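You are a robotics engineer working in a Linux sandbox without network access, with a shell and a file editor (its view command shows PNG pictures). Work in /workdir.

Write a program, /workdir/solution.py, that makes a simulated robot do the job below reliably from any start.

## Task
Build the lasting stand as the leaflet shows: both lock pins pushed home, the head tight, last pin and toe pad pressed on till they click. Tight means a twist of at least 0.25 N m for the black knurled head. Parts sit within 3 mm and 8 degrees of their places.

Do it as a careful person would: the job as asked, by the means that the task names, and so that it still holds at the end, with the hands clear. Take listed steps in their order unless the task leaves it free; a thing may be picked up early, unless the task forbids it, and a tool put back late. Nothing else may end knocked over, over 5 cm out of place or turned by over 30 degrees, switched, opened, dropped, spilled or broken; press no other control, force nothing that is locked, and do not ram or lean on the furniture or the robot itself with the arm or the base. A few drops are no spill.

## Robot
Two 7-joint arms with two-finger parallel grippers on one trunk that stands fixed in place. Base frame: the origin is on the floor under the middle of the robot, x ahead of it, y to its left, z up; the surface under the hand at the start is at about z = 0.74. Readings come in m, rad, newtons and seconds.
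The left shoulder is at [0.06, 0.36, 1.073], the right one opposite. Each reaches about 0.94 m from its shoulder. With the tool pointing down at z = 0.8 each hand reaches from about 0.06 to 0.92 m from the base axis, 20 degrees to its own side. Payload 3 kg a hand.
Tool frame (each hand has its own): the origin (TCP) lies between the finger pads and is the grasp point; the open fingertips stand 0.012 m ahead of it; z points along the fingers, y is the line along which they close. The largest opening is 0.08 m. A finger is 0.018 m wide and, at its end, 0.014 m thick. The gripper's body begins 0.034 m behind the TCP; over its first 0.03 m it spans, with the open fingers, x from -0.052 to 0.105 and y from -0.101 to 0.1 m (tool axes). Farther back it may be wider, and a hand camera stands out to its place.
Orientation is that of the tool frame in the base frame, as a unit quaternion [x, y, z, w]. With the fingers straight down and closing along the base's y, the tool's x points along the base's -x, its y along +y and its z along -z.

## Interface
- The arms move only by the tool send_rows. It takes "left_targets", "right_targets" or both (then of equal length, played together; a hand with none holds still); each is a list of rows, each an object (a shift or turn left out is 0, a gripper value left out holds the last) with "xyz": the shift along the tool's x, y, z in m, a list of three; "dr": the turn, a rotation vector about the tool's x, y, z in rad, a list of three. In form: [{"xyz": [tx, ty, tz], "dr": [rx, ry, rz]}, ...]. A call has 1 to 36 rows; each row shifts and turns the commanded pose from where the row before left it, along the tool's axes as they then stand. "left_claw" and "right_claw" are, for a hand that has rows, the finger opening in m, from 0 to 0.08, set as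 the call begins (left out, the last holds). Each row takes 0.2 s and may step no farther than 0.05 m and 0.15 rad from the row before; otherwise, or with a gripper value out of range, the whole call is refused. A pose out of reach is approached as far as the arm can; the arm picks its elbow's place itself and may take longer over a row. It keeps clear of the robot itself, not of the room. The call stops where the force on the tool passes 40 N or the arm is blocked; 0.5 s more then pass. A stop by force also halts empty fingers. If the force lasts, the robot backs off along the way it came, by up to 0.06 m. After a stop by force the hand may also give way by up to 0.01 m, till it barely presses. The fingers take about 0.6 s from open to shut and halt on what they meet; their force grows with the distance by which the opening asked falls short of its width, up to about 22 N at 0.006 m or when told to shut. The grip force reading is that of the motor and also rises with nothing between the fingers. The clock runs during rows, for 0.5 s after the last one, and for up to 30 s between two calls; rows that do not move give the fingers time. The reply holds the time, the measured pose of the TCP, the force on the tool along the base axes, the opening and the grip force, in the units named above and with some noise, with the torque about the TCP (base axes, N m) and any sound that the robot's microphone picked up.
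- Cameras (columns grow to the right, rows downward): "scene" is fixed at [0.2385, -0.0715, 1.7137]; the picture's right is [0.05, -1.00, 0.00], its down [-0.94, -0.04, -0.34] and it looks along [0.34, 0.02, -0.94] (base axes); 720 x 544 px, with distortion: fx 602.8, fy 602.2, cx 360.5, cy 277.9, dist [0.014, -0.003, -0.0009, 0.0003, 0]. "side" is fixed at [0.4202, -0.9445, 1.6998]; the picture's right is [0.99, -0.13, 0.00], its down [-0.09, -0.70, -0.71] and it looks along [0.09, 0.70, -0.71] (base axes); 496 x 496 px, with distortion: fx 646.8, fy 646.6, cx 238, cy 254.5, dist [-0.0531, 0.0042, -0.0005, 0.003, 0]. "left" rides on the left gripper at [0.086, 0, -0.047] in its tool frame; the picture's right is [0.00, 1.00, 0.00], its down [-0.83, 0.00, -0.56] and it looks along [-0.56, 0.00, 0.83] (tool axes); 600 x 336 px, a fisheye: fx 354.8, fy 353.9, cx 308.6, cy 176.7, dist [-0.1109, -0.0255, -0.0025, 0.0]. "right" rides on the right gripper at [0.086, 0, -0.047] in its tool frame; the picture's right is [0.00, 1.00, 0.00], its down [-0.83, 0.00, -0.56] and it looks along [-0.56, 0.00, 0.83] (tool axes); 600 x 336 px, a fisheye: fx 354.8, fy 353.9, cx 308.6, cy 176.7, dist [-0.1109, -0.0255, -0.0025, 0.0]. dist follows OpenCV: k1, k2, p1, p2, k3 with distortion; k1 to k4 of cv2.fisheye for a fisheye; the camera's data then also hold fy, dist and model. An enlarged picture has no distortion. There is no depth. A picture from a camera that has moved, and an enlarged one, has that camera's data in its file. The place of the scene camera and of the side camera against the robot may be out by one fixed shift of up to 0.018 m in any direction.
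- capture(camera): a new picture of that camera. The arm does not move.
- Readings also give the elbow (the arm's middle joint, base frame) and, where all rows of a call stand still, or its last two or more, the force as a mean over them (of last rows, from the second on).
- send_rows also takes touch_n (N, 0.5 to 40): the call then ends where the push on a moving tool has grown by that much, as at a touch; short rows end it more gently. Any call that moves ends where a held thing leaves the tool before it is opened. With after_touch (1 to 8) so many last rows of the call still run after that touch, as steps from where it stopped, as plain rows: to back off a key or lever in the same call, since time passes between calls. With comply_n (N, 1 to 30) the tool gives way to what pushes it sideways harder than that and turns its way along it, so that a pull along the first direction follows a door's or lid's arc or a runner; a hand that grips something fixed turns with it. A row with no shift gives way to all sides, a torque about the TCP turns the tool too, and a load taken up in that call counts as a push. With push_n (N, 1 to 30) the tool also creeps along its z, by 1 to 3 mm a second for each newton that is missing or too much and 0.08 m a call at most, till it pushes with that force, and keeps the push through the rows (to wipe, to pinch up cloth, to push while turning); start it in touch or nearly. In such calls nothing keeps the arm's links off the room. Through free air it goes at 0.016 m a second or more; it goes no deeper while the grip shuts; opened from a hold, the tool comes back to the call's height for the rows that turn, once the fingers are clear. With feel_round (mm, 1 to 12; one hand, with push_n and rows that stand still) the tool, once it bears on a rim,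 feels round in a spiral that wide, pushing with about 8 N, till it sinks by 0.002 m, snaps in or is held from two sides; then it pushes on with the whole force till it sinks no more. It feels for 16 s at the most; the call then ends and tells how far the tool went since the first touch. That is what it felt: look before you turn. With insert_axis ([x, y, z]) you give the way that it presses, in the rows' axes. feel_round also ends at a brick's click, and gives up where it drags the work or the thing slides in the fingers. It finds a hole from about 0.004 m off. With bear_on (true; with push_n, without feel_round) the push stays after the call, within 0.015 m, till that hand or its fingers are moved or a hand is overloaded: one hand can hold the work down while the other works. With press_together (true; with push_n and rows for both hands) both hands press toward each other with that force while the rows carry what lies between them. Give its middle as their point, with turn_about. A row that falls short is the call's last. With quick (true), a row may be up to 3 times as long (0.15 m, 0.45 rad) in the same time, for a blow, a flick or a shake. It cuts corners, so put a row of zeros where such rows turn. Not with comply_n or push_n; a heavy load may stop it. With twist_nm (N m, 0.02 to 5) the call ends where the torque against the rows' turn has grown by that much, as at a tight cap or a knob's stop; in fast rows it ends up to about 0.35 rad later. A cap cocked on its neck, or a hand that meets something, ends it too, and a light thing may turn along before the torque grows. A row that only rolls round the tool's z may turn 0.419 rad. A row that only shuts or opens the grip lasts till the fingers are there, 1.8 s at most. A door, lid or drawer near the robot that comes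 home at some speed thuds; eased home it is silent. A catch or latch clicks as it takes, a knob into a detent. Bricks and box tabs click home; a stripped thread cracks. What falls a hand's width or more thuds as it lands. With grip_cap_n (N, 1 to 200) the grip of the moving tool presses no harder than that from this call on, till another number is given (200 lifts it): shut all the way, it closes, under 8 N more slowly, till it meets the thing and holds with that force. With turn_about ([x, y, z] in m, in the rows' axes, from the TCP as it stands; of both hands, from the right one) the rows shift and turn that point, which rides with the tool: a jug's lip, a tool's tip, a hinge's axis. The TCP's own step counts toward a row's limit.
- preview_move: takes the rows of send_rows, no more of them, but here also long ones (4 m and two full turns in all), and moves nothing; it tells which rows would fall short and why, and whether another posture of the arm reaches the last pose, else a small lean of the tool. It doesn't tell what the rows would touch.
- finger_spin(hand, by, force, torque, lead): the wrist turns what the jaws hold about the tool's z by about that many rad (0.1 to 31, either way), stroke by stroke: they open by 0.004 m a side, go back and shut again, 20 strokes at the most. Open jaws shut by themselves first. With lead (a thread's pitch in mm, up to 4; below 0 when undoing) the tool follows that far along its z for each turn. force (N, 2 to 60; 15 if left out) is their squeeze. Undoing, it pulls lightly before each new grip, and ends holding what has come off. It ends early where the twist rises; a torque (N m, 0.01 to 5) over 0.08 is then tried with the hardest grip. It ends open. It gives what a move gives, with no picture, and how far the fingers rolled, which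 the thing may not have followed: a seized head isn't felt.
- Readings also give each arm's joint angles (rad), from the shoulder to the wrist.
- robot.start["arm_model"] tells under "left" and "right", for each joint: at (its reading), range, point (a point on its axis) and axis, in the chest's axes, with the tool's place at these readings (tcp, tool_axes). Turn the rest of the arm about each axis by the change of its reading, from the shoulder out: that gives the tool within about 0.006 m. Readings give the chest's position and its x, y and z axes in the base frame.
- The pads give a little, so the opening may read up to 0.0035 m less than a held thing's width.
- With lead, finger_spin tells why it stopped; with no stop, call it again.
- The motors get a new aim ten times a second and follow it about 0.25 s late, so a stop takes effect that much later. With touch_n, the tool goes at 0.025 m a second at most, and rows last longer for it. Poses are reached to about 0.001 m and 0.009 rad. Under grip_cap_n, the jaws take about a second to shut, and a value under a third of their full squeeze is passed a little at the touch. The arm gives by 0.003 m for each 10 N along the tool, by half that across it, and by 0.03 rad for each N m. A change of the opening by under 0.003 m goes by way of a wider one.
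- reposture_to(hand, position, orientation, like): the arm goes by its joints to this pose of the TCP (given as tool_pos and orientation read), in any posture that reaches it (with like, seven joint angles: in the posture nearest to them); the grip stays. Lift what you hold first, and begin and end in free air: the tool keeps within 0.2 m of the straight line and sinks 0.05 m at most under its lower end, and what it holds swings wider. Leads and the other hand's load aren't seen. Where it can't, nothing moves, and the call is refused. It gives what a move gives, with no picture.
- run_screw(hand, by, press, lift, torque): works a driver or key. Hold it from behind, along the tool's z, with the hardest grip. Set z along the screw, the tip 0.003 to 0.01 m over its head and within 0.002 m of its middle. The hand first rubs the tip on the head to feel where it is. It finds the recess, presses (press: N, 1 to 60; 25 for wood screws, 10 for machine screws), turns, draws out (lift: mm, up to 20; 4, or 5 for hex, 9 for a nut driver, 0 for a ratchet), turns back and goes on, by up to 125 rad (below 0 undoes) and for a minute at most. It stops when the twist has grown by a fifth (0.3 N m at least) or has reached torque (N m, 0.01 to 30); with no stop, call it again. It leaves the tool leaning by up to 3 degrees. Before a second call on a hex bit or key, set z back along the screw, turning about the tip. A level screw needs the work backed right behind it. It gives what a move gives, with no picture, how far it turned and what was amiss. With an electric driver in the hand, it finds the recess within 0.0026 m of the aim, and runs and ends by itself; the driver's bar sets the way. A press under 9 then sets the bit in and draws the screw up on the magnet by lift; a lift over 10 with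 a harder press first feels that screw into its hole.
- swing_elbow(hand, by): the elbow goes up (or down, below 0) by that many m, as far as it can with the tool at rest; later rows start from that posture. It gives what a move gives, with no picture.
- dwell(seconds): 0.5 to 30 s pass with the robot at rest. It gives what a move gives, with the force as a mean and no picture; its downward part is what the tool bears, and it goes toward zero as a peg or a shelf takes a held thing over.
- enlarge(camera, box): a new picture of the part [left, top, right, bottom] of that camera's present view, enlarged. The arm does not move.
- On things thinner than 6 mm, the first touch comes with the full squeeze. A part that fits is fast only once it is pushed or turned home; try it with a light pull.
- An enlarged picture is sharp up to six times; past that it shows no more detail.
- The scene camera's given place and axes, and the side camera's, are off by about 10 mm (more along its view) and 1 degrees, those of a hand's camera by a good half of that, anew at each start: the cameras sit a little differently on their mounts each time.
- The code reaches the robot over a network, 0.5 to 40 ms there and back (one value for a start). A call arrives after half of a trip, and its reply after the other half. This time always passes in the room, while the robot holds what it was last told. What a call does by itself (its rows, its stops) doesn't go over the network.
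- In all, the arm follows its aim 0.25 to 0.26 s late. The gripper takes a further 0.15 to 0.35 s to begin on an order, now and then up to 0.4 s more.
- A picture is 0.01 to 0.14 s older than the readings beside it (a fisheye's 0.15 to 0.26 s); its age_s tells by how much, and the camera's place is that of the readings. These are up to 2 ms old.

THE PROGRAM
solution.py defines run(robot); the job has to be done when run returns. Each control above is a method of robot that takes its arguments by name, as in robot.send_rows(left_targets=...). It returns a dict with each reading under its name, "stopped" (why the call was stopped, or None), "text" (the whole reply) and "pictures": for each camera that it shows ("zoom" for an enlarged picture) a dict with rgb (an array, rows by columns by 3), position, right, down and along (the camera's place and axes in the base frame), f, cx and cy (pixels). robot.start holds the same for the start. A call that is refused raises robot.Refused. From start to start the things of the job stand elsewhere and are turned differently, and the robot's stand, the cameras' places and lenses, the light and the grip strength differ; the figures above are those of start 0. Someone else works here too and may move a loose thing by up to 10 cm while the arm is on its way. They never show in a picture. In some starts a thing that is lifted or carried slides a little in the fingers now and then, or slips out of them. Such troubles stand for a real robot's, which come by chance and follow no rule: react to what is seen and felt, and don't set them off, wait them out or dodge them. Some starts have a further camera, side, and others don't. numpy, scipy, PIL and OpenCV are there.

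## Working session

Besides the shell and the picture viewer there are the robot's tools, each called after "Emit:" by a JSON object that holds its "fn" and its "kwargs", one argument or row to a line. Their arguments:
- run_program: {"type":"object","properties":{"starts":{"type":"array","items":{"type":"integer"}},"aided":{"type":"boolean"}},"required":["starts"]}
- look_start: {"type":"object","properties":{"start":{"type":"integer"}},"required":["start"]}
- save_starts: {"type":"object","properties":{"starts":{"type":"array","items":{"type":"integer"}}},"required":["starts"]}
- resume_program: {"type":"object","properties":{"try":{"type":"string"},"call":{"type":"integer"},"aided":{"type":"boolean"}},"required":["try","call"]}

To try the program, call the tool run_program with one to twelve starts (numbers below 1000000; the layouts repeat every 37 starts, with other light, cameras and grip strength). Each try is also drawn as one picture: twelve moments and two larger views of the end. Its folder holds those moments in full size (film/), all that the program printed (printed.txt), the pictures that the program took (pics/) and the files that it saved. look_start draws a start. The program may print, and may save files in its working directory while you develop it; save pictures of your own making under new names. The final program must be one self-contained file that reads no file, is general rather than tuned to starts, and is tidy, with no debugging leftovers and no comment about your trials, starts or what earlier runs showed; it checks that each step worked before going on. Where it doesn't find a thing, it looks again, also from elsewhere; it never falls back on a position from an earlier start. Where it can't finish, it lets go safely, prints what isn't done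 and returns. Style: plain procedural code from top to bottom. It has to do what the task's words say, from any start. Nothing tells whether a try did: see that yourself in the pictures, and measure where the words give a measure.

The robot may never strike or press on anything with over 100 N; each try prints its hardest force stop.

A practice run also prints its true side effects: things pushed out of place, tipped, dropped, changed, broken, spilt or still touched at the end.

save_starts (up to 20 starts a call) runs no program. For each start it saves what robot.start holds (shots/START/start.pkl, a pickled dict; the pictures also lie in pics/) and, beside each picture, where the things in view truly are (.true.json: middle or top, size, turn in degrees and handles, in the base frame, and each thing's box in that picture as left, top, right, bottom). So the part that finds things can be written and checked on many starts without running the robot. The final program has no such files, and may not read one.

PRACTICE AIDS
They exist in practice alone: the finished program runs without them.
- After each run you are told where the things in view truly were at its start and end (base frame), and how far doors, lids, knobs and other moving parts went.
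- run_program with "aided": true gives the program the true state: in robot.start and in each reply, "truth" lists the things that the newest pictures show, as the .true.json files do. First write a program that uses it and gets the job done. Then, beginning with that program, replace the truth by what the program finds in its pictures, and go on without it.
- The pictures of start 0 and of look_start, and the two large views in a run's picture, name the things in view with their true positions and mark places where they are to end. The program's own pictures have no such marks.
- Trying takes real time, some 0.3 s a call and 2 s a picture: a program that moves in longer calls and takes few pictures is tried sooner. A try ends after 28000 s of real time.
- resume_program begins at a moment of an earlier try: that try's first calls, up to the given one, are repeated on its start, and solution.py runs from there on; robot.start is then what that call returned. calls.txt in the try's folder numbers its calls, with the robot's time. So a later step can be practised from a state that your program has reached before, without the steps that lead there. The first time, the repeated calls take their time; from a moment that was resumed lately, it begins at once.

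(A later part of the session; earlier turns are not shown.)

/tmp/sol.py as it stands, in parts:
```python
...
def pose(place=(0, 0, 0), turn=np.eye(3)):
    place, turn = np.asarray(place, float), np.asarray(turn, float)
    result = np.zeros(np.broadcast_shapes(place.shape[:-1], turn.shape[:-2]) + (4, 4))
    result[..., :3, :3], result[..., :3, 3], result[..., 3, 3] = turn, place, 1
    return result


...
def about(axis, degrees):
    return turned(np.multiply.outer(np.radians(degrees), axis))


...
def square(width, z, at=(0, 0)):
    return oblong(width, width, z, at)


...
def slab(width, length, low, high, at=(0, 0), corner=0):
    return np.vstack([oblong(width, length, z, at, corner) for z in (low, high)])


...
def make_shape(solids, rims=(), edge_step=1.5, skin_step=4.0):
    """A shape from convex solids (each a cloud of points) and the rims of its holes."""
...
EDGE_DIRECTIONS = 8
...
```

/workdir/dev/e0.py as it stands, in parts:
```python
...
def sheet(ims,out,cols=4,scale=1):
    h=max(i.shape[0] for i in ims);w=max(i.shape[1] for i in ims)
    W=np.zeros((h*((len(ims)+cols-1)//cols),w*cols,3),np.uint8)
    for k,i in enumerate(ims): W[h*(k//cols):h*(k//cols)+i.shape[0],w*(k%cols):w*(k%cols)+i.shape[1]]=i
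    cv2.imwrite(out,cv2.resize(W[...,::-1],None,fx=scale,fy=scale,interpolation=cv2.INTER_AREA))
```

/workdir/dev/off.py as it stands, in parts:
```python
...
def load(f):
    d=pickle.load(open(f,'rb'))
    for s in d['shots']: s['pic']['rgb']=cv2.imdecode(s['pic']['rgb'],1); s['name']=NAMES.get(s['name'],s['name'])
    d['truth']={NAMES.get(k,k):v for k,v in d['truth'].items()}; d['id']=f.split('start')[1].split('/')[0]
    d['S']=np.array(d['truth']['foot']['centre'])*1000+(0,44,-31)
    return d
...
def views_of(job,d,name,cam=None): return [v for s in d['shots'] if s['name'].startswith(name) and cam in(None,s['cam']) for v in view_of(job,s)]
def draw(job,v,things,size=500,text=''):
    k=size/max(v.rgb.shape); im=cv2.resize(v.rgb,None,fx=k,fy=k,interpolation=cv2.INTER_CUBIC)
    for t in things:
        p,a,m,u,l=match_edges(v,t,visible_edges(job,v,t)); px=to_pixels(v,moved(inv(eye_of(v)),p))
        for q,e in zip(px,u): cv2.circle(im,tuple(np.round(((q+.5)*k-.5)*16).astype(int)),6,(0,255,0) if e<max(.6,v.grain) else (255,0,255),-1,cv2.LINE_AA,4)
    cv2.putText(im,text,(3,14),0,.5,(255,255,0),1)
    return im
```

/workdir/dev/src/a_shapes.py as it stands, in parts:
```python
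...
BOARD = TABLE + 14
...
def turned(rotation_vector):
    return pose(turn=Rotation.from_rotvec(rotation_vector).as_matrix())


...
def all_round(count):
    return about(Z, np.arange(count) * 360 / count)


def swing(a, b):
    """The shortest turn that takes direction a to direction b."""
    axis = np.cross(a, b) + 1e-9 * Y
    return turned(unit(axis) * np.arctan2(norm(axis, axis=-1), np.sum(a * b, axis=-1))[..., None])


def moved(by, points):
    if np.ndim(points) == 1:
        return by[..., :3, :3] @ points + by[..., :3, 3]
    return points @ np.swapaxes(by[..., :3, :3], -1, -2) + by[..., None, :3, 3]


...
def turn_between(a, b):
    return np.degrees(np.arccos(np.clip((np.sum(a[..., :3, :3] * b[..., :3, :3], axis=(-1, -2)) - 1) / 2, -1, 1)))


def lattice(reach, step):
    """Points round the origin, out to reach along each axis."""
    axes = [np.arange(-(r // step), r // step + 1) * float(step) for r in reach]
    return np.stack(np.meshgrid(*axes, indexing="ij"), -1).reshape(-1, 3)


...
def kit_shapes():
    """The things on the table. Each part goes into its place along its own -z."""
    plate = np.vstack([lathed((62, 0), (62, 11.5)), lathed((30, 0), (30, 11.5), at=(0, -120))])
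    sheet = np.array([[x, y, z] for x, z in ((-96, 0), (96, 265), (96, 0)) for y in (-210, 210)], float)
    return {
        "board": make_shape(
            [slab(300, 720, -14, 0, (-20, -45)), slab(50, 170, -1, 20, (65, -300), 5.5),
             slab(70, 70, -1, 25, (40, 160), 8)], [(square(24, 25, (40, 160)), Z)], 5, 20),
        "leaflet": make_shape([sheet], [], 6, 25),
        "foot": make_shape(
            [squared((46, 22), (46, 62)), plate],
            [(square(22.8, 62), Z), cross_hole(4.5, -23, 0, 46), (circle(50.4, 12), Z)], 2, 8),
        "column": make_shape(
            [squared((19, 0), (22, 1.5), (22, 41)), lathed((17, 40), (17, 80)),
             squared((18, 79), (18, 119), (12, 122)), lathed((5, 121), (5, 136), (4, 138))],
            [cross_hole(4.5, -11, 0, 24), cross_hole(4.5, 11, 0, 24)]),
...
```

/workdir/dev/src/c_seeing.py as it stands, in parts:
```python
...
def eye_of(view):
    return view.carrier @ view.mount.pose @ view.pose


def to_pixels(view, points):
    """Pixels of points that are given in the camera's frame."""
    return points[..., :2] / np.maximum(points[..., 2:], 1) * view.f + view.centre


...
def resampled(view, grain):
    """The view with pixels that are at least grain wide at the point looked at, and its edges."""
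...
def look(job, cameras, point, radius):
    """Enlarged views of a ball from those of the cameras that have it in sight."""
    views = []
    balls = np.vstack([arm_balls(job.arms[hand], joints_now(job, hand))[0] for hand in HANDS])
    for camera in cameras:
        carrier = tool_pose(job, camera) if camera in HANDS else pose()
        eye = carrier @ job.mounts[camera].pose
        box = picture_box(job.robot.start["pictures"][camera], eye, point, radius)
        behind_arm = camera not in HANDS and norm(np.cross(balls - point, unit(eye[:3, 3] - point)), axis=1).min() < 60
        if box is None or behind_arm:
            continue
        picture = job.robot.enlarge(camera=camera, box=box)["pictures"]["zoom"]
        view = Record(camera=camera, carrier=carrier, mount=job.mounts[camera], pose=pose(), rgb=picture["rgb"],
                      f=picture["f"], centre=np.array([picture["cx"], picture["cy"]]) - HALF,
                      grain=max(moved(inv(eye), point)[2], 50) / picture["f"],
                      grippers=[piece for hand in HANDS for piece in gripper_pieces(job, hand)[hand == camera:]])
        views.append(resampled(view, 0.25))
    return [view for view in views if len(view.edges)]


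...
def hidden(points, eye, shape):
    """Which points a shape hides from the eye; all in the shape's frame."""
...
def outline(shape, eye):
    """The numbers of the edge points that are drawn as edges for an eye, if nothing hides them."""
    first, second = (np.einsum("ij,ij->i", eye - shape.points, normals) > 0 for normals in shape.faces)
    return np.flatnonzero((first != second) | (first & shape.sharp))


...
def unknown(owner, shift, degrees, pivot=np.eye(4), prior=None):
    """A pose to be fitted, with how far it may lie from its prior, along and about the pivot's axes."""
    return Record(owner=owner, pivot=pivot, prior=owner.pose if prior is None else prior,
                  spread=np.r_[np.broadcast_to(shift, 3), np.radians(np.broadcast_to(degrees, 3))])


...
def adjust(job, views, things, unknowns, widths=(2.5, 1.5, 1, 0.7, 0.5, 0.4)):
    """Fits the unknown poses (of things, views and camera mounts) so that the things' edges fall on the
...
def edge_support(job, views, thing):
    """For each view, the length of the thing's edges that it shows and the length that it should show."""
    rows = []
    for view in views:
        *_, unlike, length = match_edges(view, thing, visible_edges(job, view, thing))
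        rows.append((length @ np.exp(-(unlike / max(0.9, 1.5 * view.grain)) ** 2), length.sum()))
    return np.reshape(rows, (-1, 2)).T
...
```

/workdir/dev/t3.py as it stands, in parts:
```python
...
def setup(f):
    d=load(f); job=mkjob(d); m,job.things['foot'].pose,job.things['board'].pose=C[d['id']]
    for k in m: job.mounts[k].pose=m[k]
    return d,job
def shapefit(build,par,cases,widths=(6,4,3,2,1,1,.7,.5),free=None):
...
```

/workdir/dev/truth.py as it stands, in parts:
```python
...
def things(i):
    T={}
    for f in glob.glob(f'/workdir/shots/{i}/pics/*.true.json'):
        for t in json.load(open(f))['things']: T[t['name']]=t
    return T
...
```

```bash
cd /workdir; cat dev/off.py dev/t1.py dev/t3.py dev/capture.py; ls runs | tail -30
```

```text
import glob,pickle,sys,time,types,os
import numpy as np,cv2
np.set_printoptions(precision=2,suppress=True,linewidth=170)
def build():
    return ''.join(open(f).read() for f in sorted(glob.glob('/workdir/dev/src/*.py')))
open('/tmp/sol.py','w').write(build()); sys.path.insert(0,'/tmp')
import sol
from sol import *
from e0 import sheet
NAMES={'steel column':'column','red lock pin':'red pin','yellow tack holder':'holder','brass height ring':'ring','blue toe arm':'arm','black knurled head':'head','steel last pin':'last pin','square toe post':'post','white lock pin':'white pin','rubber toe pad':'pad','green cast foot':'foot','stand leaflet':'leaflet'}
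SETS=sorted(glob.glob('/workdir/runs/*/data.pkl'))
def load(f):
    d=pickle.load(open(f,'rb'))
    for s in d['shots']: s['pic']['rgb']=cv2.imdecode(s['pic']['rgb'],1); s['name']=NAMES.get(s['name'],s['name'])
    d['truth']={NAMES.get(k,k):v for k,v in d['truth'].items()}; d['id']=f.split('start')[1].split('/')[0]
    d['S']=np.array(d['truth']['foot']['centre'])*1000+(0,44,-31)
    return d
def view_of(job,s):
    job.reading.update(s['reading']); old=job.robot.enlarge; job.robot.enlarge=lambda **k:dict(pictures=dict(zoom=s['pic']))
    v=look(job,[s['cam']],s['p'].astype(float),s['rad']); job.robot.enlarge=old
    return v
def views_of(job,d,name,cam=None): return [v for s in d['shots'] if s['name'].startswith(name) and cam in(None,s['cam']) for v in view_of(job,s)]
def draw(job,v,things,size=500,text=''):
    k=size/max(v.rgb.shape); im=cv2.resize(v.rgb,None,fx=k,fy=k,interpolation=cv2.INTER_CUBIC)
    for t in things:
        p,a,m,u,l=match_edges(v,t,visible_edges(job,v,t)); px=to_pixels(v,moved(inv(eye_of(v)),p))
        for q,e in zip(px,u): cv2.circle(im,tuple(np.round(((q+.5)*k-.5)*16).astype(int)),6,(0,255,0) if e<max(.6,v.grain) else (255,0,255),-1,cv2.LINE_AA,4)
    cv2.putText(im,text,(3,14),0,.5,(255,255,0),1)
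    return im
from off import *
K=kit_shapes(); B,Fi=gripper_shapes()
def mkjob(d):
    st=d['start']
    job=Record(robot=Record(start=st,enlarge=None),reading=dict(st),overviews={},arms={h:read_arm(st,h) for h in HANDS},body=B,finger=Fi,things={n:Record(name=n,shape=s,pose=None) for n,s in K.items()},mounts={h:Record(pose=HAND_CAMERA) for h in HANDS})
    job.mounts['scene']=Record(pose=camera_pose(st['pictures']['scene'])); return job
def cal(job,d):
    foot=job.things['foot']; foot.pose=pose(d['S']+(1,-1,0)); board=job.things['board']
    V=views_of(job,d,'cal')+views_of(job,d,'foot')
    for v in V:
        c=resampled(v,2); best=None
        for o in (lattice((30,30,0),15) if v.camera=='scene' else lattice((8,8,0),8)):
            c.pose=pose(o); adjust(job,[c],[foot],[unknown(c,10,.1)],(8,5,3,2)); s=edge_support(job,[c],foot)[0][0]
            if best is None or s>best[0]: best=(s,c.pose)
        v.pose=best[1]; adjust(job,[v],[foot],[unknown(v,10,.6)])
    U=[unknown(foot,(30,30,.3),(.01,.01,10))]+[unknown(job.mounts[h],6,.5) for h in HANDS]+[unknown(job.mounts['scene'],15,1)]
    adjust(job,V,[foot],U+[wobble(v) for v in V],(1,1,.7,.5))
    board.pose=foot.pose; U+=[unknown(board,(3,3,.3),(.01,.01,1))]
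    V+=views_of(job,d,'tile','scene')
    adjust(job,V,[foot,board],U+[wobble(v) for v in V],(1.5,1,.7,.5))
    return V
if __name__=='__main__':
  for sol.HALF in (0,.5):
    E=[];W=[];M={}
    for f in SETS:
        d=load(f); job=mkjob(d); t=time.time(); V=cal(job,d); foot=job.things['foot']
        e=twist_of(inv(pose(d['S']))@foot.pose)*[1,1,1,1e3,1e3,1e3]; E.append(e); s=edge_support(job,V,foot); W.append([twist_of(v.pose)*[1,1,1,1e3,1e3,1e3] for v in V])
        print(d['id'],e[[0,1,2,5]],twist_of(inv(pose(d['S']))@job.things['board'].pose)[:3],(s[0]/(s[1]+1))[:9],'%.1f'%(time.time()-t))
        M[d['id']]=({k:m.pose for k,m in job.mounts.items()},foot.pose,job.things['board'].pose)
    print(np.mean(E,0),np.std(E,0)); print(np.sqrt(np.mean(np.square(W),0))[[0,1,2,6,7,8,9]])
    pickle.dump(M,open('cal%d.pkl'%(sol.HALF*2),'wb'))
  sheet([draw(job,v,[foot,job.things['board']]) for v in V],'/tmp/m.png',4)
from t1 import *
sol.HALF=.5
C=pickle.load(open('cal1.pkl','rb'))
def setup(f):
    d=load(f); job=mkjob(d); m,job.things['foot'].pose,job.things['board'].pose=C[d['id']]
    for k in m: job.mounts[k].pose=m[k]
    return d,job
def shapefit(build,par,cases,widths=(6,4,3,2,1,1,.7,.5),free=None):
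    par=dict(par)
    for w in widths:
        m=build(**par); dP=[]; ky=lambda m:np.c_[m.points,(m.faces[0]+m.faces[1])*10,np.abs(m.along)*10]
        for n in par:
            m2=build(**{**par,n:par[n]+.004}); j=cKDTree(ky(m2)).query(ky(m))[1]; q=(m2.points[j]-m.points)/.004
            q-=m.along*(q*m.along).sum(1,keepdims=True); q[norm(q,axis=1)>5]=0; dP.append(q)
        A=np.eye(len(par))*3.;b=np.zeros(len(par))
        for job,V,t in cases:
            t.shape=m
            if free: adjust(job,V,[t],[unknown(t,*free)]+[wobble(v) for v in V],(w,))
            for v in V:
                i=visible_edges(job,v,t); p,a,miss,u,l=match_edges(v,t,i); wt=l/(1+(u/max(w,v.grain))**2)**2
                J=np.array([(q[i]@t.pose[:3,:3].T*a).sum(1) for q in dP]); A+=J*wt@J.T; b+=J*wt@miss
        for n,s in zip(list(par),np.linalg.solve(A,b)): par[n]+=s
    print({k:round(float(v),2) for k,v in par.items()}); return par
if __name__=='__main__':
    D=[setup(f) for f in SETS[2:8]]
    def board(w=300,l=720,x=-20,y=-45,rw=50,rl=170,rh=20,rx=65,ry=-300,rc=5.5,bw=70,bl=70,bh=25,bx=40,by=156,bc=8,hw=24):
        return make_shape([slab(w,l,-14,0,(x,y)),slab(rw,rl,-1,rh,(rx,ry),rc),slab(bw,bl,-1,bh,(bx,by),bc)],[(square(hw,bh,(bx,by)),Z)],4.37,50)
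    import inspect
    dfl=lambda f:{k:v.default for k,v in inspect.signature(f).parameters.items()}
    cases=[(job,views_of(job,d,'cal')+views_of(job,d,'tile')+views_of(job,d,'post')+views_of(job,d,'ring'),job.things['board']) for d,job in D]
    shapefit(board,dfl(board),cases)
    ims=[]
    for f in SETS[1:5]:
        d,job=setup(f); t=job.things['leaflet']; T=d['truth']['leaflet']; t.pose=pose(np.array(T['centre'])*1000-Z*133)@about(Z,T['yaw']+90)
        ims+=[draw(job,v,[t]) for v in views_of(job,d,'leaflet')]
    sheet(ims,'/tmp/m.png',4)
import pickle
MOUNT = pose((85.8, 0, -47.4), np.transpose([[0, 1, 0], [-0.8268, 0, -0.5625], [-0.5625, 0, 0.8268]]))
def box_for(job,camera,point,radius):
    lens=job.robot.start['pictures'][camera]
    eye=tool_pose(job,camera)@MOUNT if camera in HANDS else pose(1000*lens['position'],np.c_[lens['right'],lens['down'],lens['along']])
    p=moved(inv(eye),point+radius*unit(lattice((1,1,1),1))); 
    r=norm(p[:,:2],axis=1); a=np.arctan2(r,p[:,2]).clip(0,1.2)
    a=a*(1+lens['dist'][0]*a**2+lens['dist'][1]*a**4) if camera in HANDS else np.tan(a)
    uv=unit(p[:,:2])*a[:,None]*lens['f']+(lens['cx'],lens['cy']); size=lens['rgb'].shape[1::-1]
    lo,hi=uv.min(0).clip(0,size),uv.max(0).clip(0,size)
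    if (hi-lo).min()<16: return None
    return [int(v) for v in (*lo,*hi)]
def run(robot):
    job=Record(robot=robot,reading=dict(robot.start),overviews={},arms={h:read_arm(robot.start,h) for h in HANDS},things={'board':Record(pose=pose((650,50,BOARD)))})
    job.things['foot']=job.things['board']
    out=[];T={}
    def note(r):
        for t in r['truth'] if isinstance(r['truth'],list) else r['truth']['things']: T[t['name']]=t
    def shot(cam,p,rad,name):
        b=box_for(job,cam,np.array(p,float),rad)
        if b is None: print('none',cam,name); return
        try: r=robot.enlarge(camera=cam,box=b)
        except robot.Refused as e: print(cam,name,b,e); return
        note(r); out.append(dict(name=name,cam=cam,p=np.array(p),rad=rad,box=b,pic=r['pictures']['zoom'],reading={k:v for k,v in job.reading.items() if k.startswith(HANDS)}))
    def go(h,G):
        r=glide(job,h,sweep(job,h,G)[1:],47,rests=2); e=twist_of(inv(G)@tool_pose(job,h))
        if r['stopped'] or norm(e[:3])>3: print(h,r['time_s'],e.round(3),r['stopped'],solve_arm(job.arms[h],G[None]),joints_now(job,h))
    note(robot.start)
    for h in HANDS: go(h,watch_pose(job,h))
    shot('scene',(650,0,BOARD),450,'first')
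    S=np.array(T['green cast foot']['centre'])*1000+(0,44,-31); job.things['board'].pose=pose(S)
    for h in HANDS:
        for k,G in enumerate(calibration_poses(job,h)):
            go(h,G); shot(h,S+(0,-44,20),125,'cal%d'%k)
        go(h,watch_pose(job,h))
    for c in ('scene',)+HANDS:
        shot(c,S+(0,-44,20),125,'foot')
        for y in(-310,-45,220): shot(c,S+(-20,y,0),260,'tile')
    for n in ['steel column','red lock pin','yellow tack holder','brass height ring','blue toe arm','black knurled head','steel last pin','square toe post','white lock pin','rubber toe pad']:
        for c in ('scene',)+HANDS: shot(c,np.array(T[n]['centre'])*1000,norm(T[n]['size'])*500+35,n)
    if 'stand leaflet' in T:
        for c in ('scene',)+HANDS: shot(c,np.array(T['stand leaflet']['centre'])*1000,300,'leaflet')
    for o in out: o['pic']=dict(o['pic'],rgb=cv2.imencode('.png',o['pic']['rgb'])[1])
    pickle.dump(dict(shots=out,truth=T,start={k:v for k,v in robot.start.items()}),open('data.pkl','wb'))
007_start0
008_start0
008_start37
009_start1
009_start3
009_start38
009_start74
010_start74
011_start74
012_start74
013_start74
014_start74
015_start74
016_start74
017_start74
018_start74
019_start34
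019_start35
020_start10
020_start12
020_start18
020_start22
020_start26
020_start27
020_start30
020_start31
020_start5
020_start6
020_start7
020_start9
```

View /workdir/start0/pics/000_scene.png

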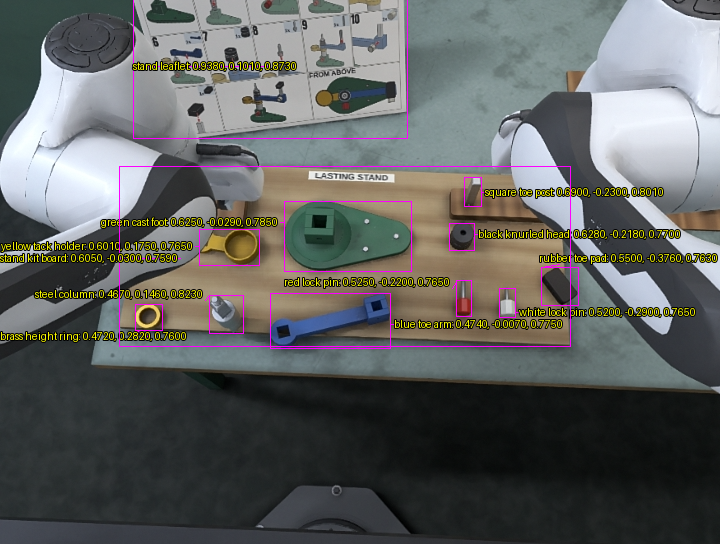

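```bash
cd /workdir/dev; export OMP_NUM_THREADS=1 OPENBLAS_NUM_THREADS=1; sed -i '/^HALF=0.0$/d; s/picture\["cy"\]\]) - HALF,/picture["cy"]]) - 0.5,/' src/c_seeing.py; grep -n "def sheet" -A12 e0.py; cat > t4.py <<'E'
from t3 import *
ims=[]
for f in SETS[:6]:
    d=load(f); print(d['id'],[ (s['name'],s['cam'],s['pic']['rgb'].shape) for s in d['shots']][:14] if f==SETS[0] else '')
    ims+=[cv2.resize(s['pic']['rgb'],None,fx=600/max(s['pic']['rgb'].shape),fy=600/max(s['pic']['rgb'].shape),interpolation=cv2.INTER_AREA) for s in d['shots'] if s['name']=='first']
sheet(ims,'/tmp/m.png',3)
E
python3 t4.py
```

```text
83:def sheet(ims,out,cols=4,scale=1):
84-    h=max(i.shape[0] for i in ims);w=max(i.shape[1] for i in ims)
85-    W=np.zeros((h*((len(ims)+cols-1)//cols),w*cols,3),np.uint8)
86-    for k,i in enumerate(ims): W[h*(k//cols):h*(k//cols)+i.shape[0],w*(k%cols):w*(k%cols)+i.shape[1]]=i
87-    cv2.imwrite(out,cv2.resize(W[...,::-1],None,fx=scale,fy=scale,interpolation=cv2.INTER_AREA))
34 [('first', 'scene', (546, 720, 3)), ('cal0', 'left', (600, 600, 3)), ('cal1', 'left', (600, 600, 3)), ('cal2', 'left', (600, 600, 3)), ('cal0', 'right', (600, 600, 3)), ('cal1', 'right', (600, 600, 3)), ('cal2', 'right', (600, 600, 3)), ('foot', 'scene', (546, 720, 3)), ('tile', 'scene', (546, 720, 3)), ('tile', 'scene', (546, 720, 3)), ('tile', 'scene', (546, 720, 3)), ('foot', 'left', (600, 600, 3)), ('tile', 'left', (600, 600, 3)), ('tile', 'left', (600, 600, 3))]
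35 
10 
12 
18 
22 
```

View /tmp/m.png

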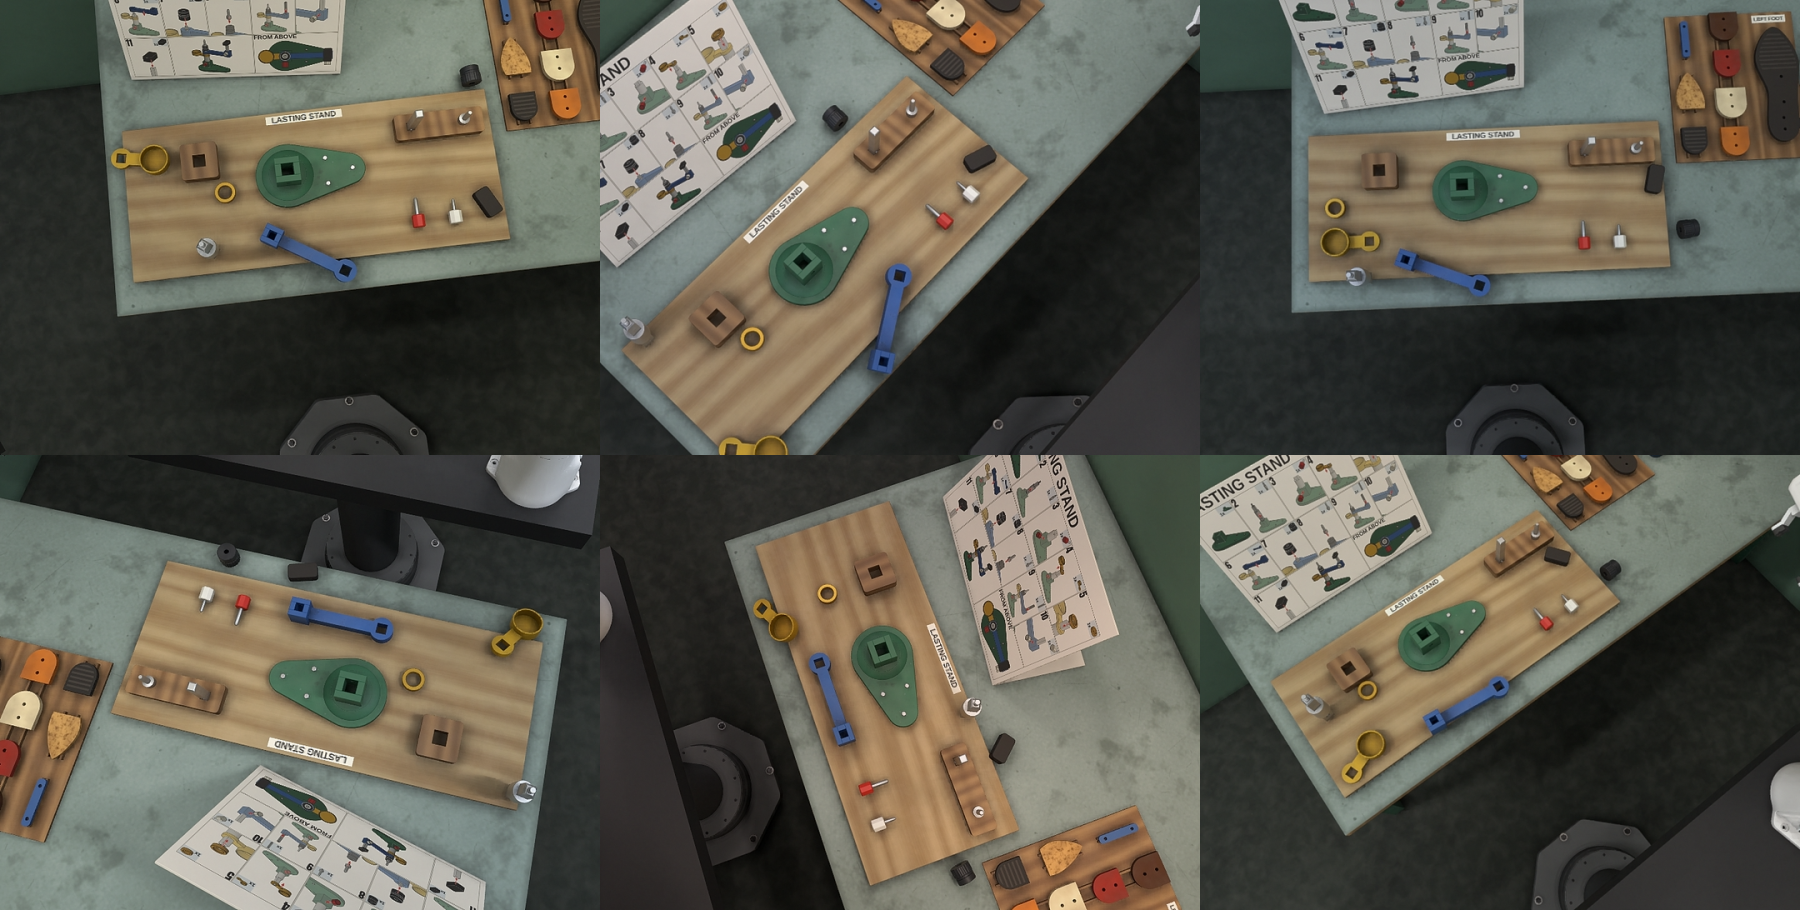

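```bash
cd /workdir/dev; export OMP_NUM_THREADS=1 OPENBLAS_NUM_THREADS=1; sed -i 's/^sol.HALF=.5$//' t3.py; cat > t4.py <<'E'
from t3 import *
import inspect as I
dfl=lambda f:{k:v.default for k,v in I.signature(f).parameters.items()}
D=[setup(f) for f in SETS[2:9]]
def board(w=300,l=720,x=-20,y=-45,rw=50,rl=170,rh=20,rx=65,ry=-300,rc=6,bw=70,bl=70,bh=25,bx=45,by=165,bc=8,hw=24):
    return make_shape([slab(w,l,-14,0,(x,y)),slab(rw,rl,-1,rh,(rx,ry),rc),slab(bw,bl,-1,bh,(bx,by),bc)],[(square(hw,bh,(bx,by)),Z)],4.37,50)
cases=[(job,views_of(job,d,'cal')+views_of(job,d,'tile')+views_of(job,d,'post')+views_of(job,d,'ring'),job.things['board']) for d,job in D]
shapefit(board,dfl(board),cases,(6,6,4,4,3,2,1,1,.7,.5))
def leaf(f=-96,t=57,h=265,w=210):
    return make_shape([np.array([[x, y, z] for x, z in ((f, 0), (t, h), (t, h-4),(f+3,0)) for y in (-w, w)], float)],[],6.13,50)
cases=[]
for d,job in D:
    t=job.things['leaflet']; T=d['truth']['leaflet']; t.pose=pose(np.array(T['centre'])*1000-Z*133)@about(Z,T['yaw']+90); cases.append((job,views_of(job,d,'leaflet'),t))
    print(d['id'],{k:(np.array(v['centre'])*1000-d['S'],v['size'],v.get('yaw')) for k,v in d['truth'].items() if 'heel board' in k or 'last' in k and 'pin' not in k})
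shapefit(leaf,dfl(leaf),cases,(6,4,3,2,2))
sheet([draw(job,v,[t,job.things['board']],450) for job,V,t in cases[:3] for v in V],'/tmp/m.png',3)
E
python3 t4.py
```

```text
{'w': 299.91, 'l': 721.04, 'x': -20.09, 'y': -44.66, 'rw': 50.11, 'rl': 170.16, 'rh': 20.14, 'rx': 65.13, 'ry': -300.49, 'rc': 6.19, 'bw': 70.14, 'bl': 69.94, 'bh': 25.34, 'bx': 45.17, 'by': 165.59, 'bc': 6.24, 'hw': 23.87}
10 {}
12 {}
18 {}
22 {}
26 {}
27 {}
31 {}
{'f': -96.17, 't': 54.27, 'h': 267.6, 'w': 210.61}
```

View /tmp/m.png

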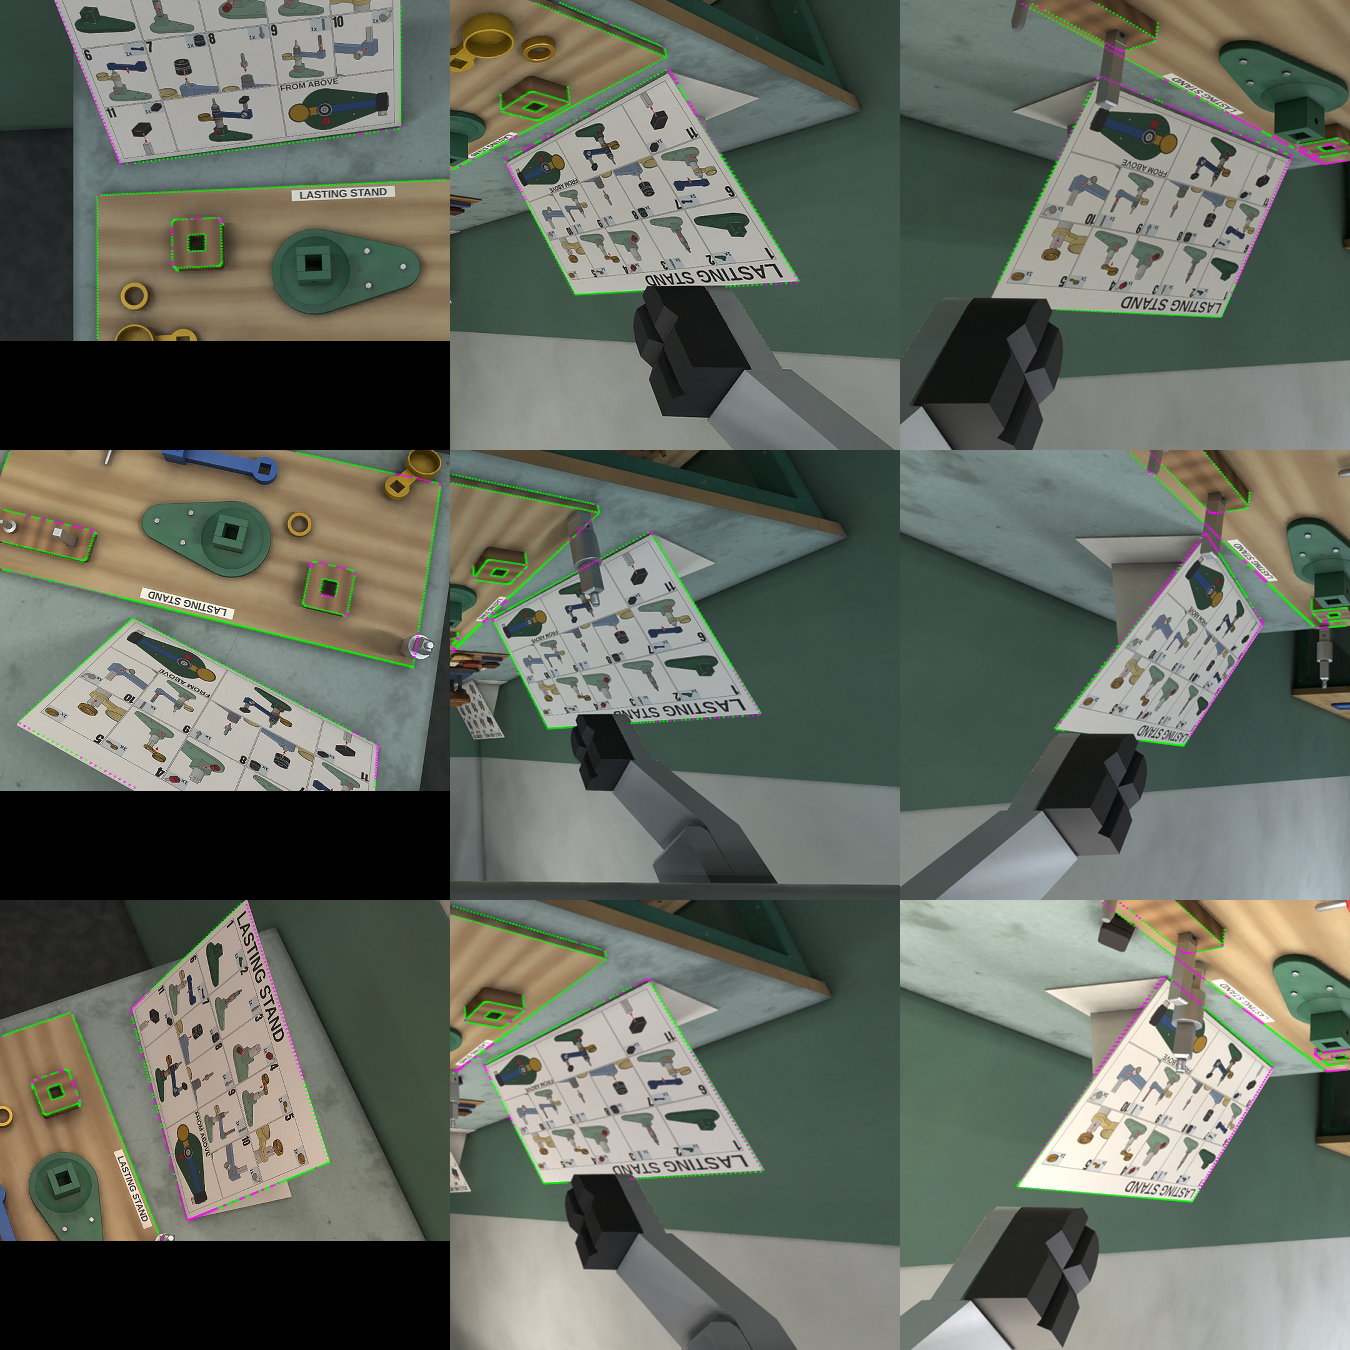

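```bash
cd /workdir/dev; export OMP_NUM_THREADS=1 OPENBLAS_NUM_THREADS=1; python3 - <<'E'
s=open('src/a_shapes.py').read()
s=s.replace("((-96, 0), (96, 265), (96, 0))","((-96, 0), (55, 267), (56, 265), (-93, 0))")
s=s.replace("""[slab(300, 720, -14, 0, (-20, -45)), slab(50, 170, -1, 20, (65, -300), 5.5),
             slab(70, 70, -1, 25, (40, 160), 8)], [(square(24, 25, (40, 160)), Z)], 5, 20),""","""[slab(300, 720, -14, 0, (-20, -45)), slab(50, 170, -1, 20, (65, -300), 6),
             slab(70, 70, -1, 25, (45, 165), 6)], [(square(24, 25, (45, 165)), Z)], 5, 20),
        "tray": make_shape([slab(316, 267, 0, 14)], [], 6, 25),""")
open('src/a_shapes.py','w').write(s)
E
cat > src/d_finding.py <<'E'


# ---------------------------------------------------------------- finding things

COLOURS = {}


def colour_likeness(view, thing):
    if thing.name not in COLOURS:
        return np.zeros(view.rgb.shape[:2], np.float32)
    mixing = np.array([[1, -1, 0], [0, -1, 1], [1 / 3, 1 / 3, 1 / 3]])
    tones = cv2.transform(np.log(cv2.GaussianBlur(view.rgb.astype(np.float32), (0, 0), 1) + 10), mixing)
    usual, spread = np.float32(COLOURS[thing.name])
    return 1 / (1 + np.sum(((tones - usual) / spread) ** 2, -1) ** 2)


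def sketch(view, thing, grain):
    """A coarse view with maps of how well each pixel suits an edge of each direction, and the thing's colour."""
    view = resampled(view, grain)
    directions = np.arctan2(*view.normals.T[::-1]) / np.pi * EDGE_DIRECTIONS
    maps = []
    for k in range(EDGE_DIRECTIONS):
        chosen = np.abs((directions - k + EDGE_DIRECTIONS / 2) % EDGE_DIRECTIONS - EDGE_DIRECTIONS / 2) < 1
        blank = np.ones(view.rgb.shape[:2], np.uint8)
        blank[tuple(np.round(view.edges[chosen]).astype(int).T[::-1])] = 0
        near = 1 / (1 + (np.minimum(cv2.distanceTransform(blank, cv2.DIST_L2, 3), 99) / 2) ** 2)
        maps.append(near - 0.8 * cv2.GaussianBlur(near, (0, 0), 8))
    view.maps = np.pad([*maps, 0.5 * colour_likeness(view, thing)], ((0, 0), (80, 80), (80, 80)))
    return view


def template(view, shape, at):
    """Where in a sketch's maps the edges and the faces of a shape at this pose fall."""
    relative = inv(eye_of(view)) @ at
    eye = inv(relative)[:3, 3]
    numbers = outline(shape, eye)
    run = np.cumsum(shape.length[numbers])
    numbers = numbers[np.searchsorted(run, run[-1] * (np.arange(64) + 0.5) / 64)]
    numbers = numbers[~hidden(shape.points[numbers], eye, shape)]
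    facing = shape.skin[np.sum((eye - shape.skin) * shape.normals, 1) > 0]
    points = moved(relative, np.vstack([shape.points[numbers], facing[::len(facing) // 24 + 1]]))
    across = np.cross(points[:len(numbers)], shape.along[numbers] @ relative[:3, :3].T)
    layers = np.full(len(points), EDGE_DIRECTIONS)
    layers[:len(numbers)] = np.round(np.arctan2(across[:, 1], across[:, 0]) / np.pi * EDGE_DIRECTIONS) % EDGE_DIRECTIONS
    columns, rows = np.clip(np.round(to_pixels(view, points)), -40, np.array(view.rgb.shape[1::-1]) + 39).astype(int).T + 80
    return np.ravel_multi_index((layers, rows, columns), view.maps.shape)


def scan(sketches, shape, poses, shifts):
    """Each pose with the shift that suits the sketches best, and its score; the best come first."""
    scores = np.zeros((len(poses), len(shifts)))
    for view in sketches:
        back = inv(eye_of(view))
        for score, at in zip(scores, poses):
            middle = moved(at, shape.middle)
            steps = np.round(to_pixels(view, moved(back, middle + shifts)) - to_pixels(view, moved(back, middle)))
            steps = (steps @ (1, view.maps.shape[2])).astype(int)
            score += view.maps.take(template(view, shape, at)[:, None] + steps, mode="clip").mean(0) / len(sketches)
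    order = np.argsort(-scores.max(1))
    return (pose(shifts[scores.argmax(1)]) @ poses)[order], scores.max(1)[order]


def resting_poses(shape, place, count):
    """A shape with its middle over a place, on each of its six sides and turned all round."""
    sides = swing(np.array([Z, -Z, X, -X, Y, -Y]), Z)
    poses = (all_round(count)[:, None] @ sides).reshape(-1, 4, 4) @ pose(-shape.middle)
    return pose(place - np.outer(moved(poses, shape.skin)[..., 2].min(1), Z)) @ poses


def jostled(shape, poses, degrees, count):
    """The poses, and each of them turned a little about its middle in several ways."""
    turns = turned(np.radians(degrees) * np.random.default_rng(0).normal(size=(len(poses), count, 3)))
    turns[:, 0] = pose()
    return (poses[:, None] @ pose(shape.middle) @ turns @ pose(-shape.middle)).reshape(-1, 4, 4)


def distinct(shape, poses, count):
    """The first few poses that differ from each other."""
    kept = []
    while len(poses) and len(kept) < count:
        kept.append(poses[0])
        apart = norm(moved(poses, shape.middle) - moved(poses[0], shape.middle), axis=1)
        poses = poses[(apart > 8) | (turn_between(poses, poses[0]) > 30)]
    return np.array(kept)


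def free(thing, shift=10, degrees=20):
    return unknown(thing, shift, degrees, pose(thing.shape.middle))


def best_of(job, views, thing, poses, widths):
    """Fits a thing from each of these poses, keeps the best fit and tells the share of its edges that show."""
    fits = []
    for thing.pose in poses:
        adjust(job, views, [thing], [free(thing)], widths)
        shown, due = edge_support(job, views, thing).sum(1)
        fits.append((shown - due / 2, shown / (due + 20), thing.pose))
    _, share, thing.pose = max(fits, key=lambda fit: fit[0])
    return share


def inspect(job, views, thing, place):
    """Finds how a part lies near a place."""
    shape = thing.shape
    sketches = [sketch(view, thing, 1.5) for view in views]
    poses, _ = scan(sketches, shape, resting_poses(shape, place, int(8 + shape.radius / 3)), lattice((24, 24, 8), 4))
    for degrees, count in ((12, 8), (6, 6)):
        poses = jostled(shape, distinct(shape, poses, count), degrees * min(1, 50 / shape.radius), 12)
        poses, _ = scan(sketches, shape, poses, lattice((6, 6, 6), 2))
    return best_of(job, views, thing, distinct(shape, poses, 5), (3, 2, 1.5, 1, 0.7, 0.5))
E
cat > t5.py <<'E'
from t3 import *
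PARTS=list(NAMES.values())[:10]
rng=np.random.default_rng(1); R={}; ims=[]
for f in SETS:
    d,job=setup(f); out=[]
    for n in PARTS:
        t=job.things[n]; V=views_of(job,d,n); T=d['truth'][n]; c=np.array(T['centre'])*1000; t0=time.time()
        sh=inspect(job,V,t,np.r_[c[:2]+rng.uniform(-12,12,2),BOARD-(4 if n!='last pin' else -8)])
        P=moved(t.pose,t.shape.skin); e=(P.max(0)+P.min(0))/2-c; R[d['id'],n]=t.pose
        out.append('%s %.2f %.0f'%(n[:4],sh,norm(e)))
        if sh<.5 or norm(e)>6: ims+=[draw(job,v,[t],260,'%s %s %.2f'%(d['id'],n,sh)) for v in V][:3]
    print(d['id'],' | '.join(out),'%.1f'%(time.time()-t0),flush=True)
pickle.dump(R,open('poses.pkl','wb'))
sheet(ims[:36],'/tmp/m.png',6)
E
time python3 t5.py
```

```text
Traceback (most recent call last):
  File "/workdir/dev/t5.py", line 8, in <module>
    sh=inspect(job,V,t,np.r_[c[:2]+rng.uniform(-12,12,2),BOARD-(4 if n!='last pin' else -8)])
  File "/tmp/sol.py", line 673, in inspect
    poses = jostled(shape, distinct(shape, poses, count), degrees * min(1, 50 / shape.radius), 12)
  File "/tmp/sol.py", line 637, in jostled
    turns = turned(np.radians(degrees) * np.random.default_rng(0).normal(size=(len(poses), count, 3)))
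  File "/tmp/sol.py", line 35, in turned
    return pose(turn=Rotation.from_rotvec(rotation_vector).as_matrix())
                     ~~~~~~~~~~~~~~~~~~~~^^^^^^^^^^^^^^^^^
  File "scipy/spatial/transform/_rotation.pyx", line 1280, in scipy.spatial.transform._rotation.Rotation.from_rotvec
ValueError: Expected `rot_vec` to have shape (3,) or (N, 3), got (8, 12, 3)

real	0m1.668s
user	0m1.537s
sys	0m0.122s
```

View /tmp/m.png

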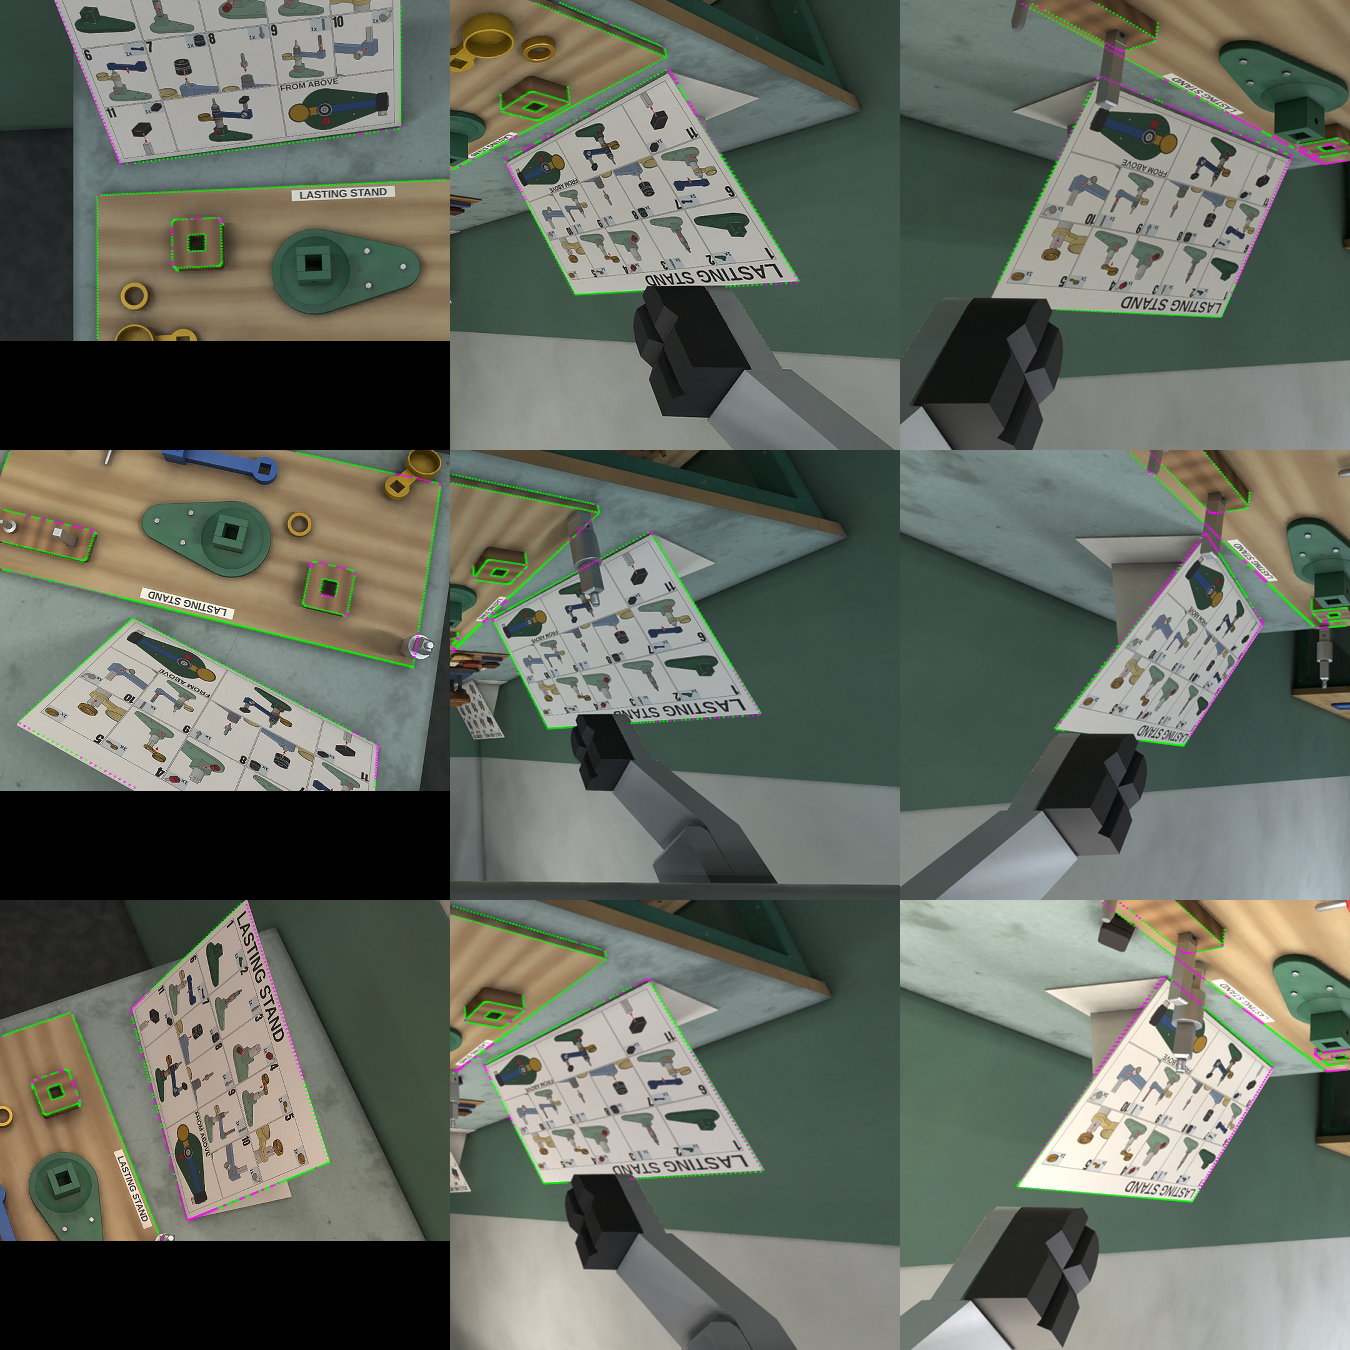

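```bash
cd /workdir/dev; export OMP_NUM_THREADS=1 OPENBLAS_NUM_THREADS=1; python3 - <<'E'
s=open('src/d_finding.py').read()
s=s.replace("""normal(size=(len(poses), count, 3)))
    turns[:, 0] = pose()
    return (poses[:, None] @ pose(shape.middle) @ turns @ pose(-shape.middle)).reshape(-1, 4, 4)""","""normal(size=(len(poses) * count, 3)))
    turns[::count] = pose()
    return np.repeat(poses, count, 0) @ pose(shape.middle) @ turns @ pose(-shape.middle)""")
open('src/d_finding.py','w').write(s)
E
time python3 t5.py
```

```text
34 colu 0.73 1 | red  0.76 2 | hold 0.69 2 | ring 0.75 1 | arm 0.77 4 | head 0.64 2 | last 0.78 2 | post 0.79 2 | whit 0.69 2 | pad 0.74 2 0.5
35 colu 0.78 2 | red  0.86 2 | hold 0.82 2 | ring 0.83 2 | arm 0.94 9 | head 0.73 2 | last 0.85 1 | post 0.81 2 | whit 0.77 2 | pad 0.87 1 0.4
10 colu 0.74 1 | red  0.84 2 | hold 0.77 1 | ring 0.84 1 | arm 0.81 3 | head 0.79 3 | last 0.90 2 | post 0.86 2 | whit 0.77 2 | pad 0.88 2 0.5
12 colu 0.75 1 | red  0.76 1 | hold 0.88 7 | ring 0.87 1 | arm 0.87 0 | head 0.82 1 | last 0.87 1 | post 0.82 1 | whit 0.73 1 | pad 0.83 0 0.4
18 colu 0.72 1 | red  0.73 1 | hold 0.77 4 | ring 0.77 1 | arm 0.80 1 | head 0.73 1 | last 0.78 1 | post 0.79 1 | whit 0.71 1 | pad 0.74 1 0.4
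22 colu 0.76 2 | red  0.86 1 | hold 0.85 3 | ring 0.85 1 | arm 0.91 2 | head 0.77 1 | last 0.86 1 | post 0.85 1 | whit 0.74 1 | pad 0.80 1 0.5
26 colu 0.79 2 | red  0.82 1 | hold 0.75 2 | ring 0.79 1 | arm 0.85 1 | head 0.36 7 | last 0.71 0 | post 0.74 1 | whit 0.65 1 | pad 0.82 0 0.5
27 colu 0.78 1 | red  0.82 1 | hold 0.81 2 | ring 0.79 1 | arm 0.76 2 | head 0.40 11 | last 0.89 1 | post 0.77 1 | whit 0.77 1 | pad 0.85 1 0.4
31 colu 0.68 3 | red  0.80 1 | hold 0.73 1 | ring 0.73 2 | arm 0.78 1 | head 0.73 1 | last 0.76 1 | post 0.80 2 | whit 0.72 1 | pad 0.71 1 0.4
5 colu 0.68 3 | red  0.81 2 | hold 0.79 4 | ring 0.75 2 | arm 0.81 7 | head 0.76 1 | last 0.65 1 | post 0.74 2 | whit 0.72 1 | pad 0.72 1 0.6
6 colu 0.79 1 | red  0.81 1 | hold 0.89 2 | ring 0.86 1 | arm 0.81 5 | head 0.82 1 | last 0.78 1 | post 0.74 1 | whit 0.68 1 | pad 0.76 1 0.4
9 colu 0.79 1 | red  0.84 1 | hold 0.79 1 | ring 0.81 1 | arm 0.92 3 | head 0.80 1 | last 0.77 1 | post 0.78 2 | whit 0.75 1 | pad 0.69 4 0.6
real	1m28.218s
user	1m28.511s
sys	0m0.770s
```

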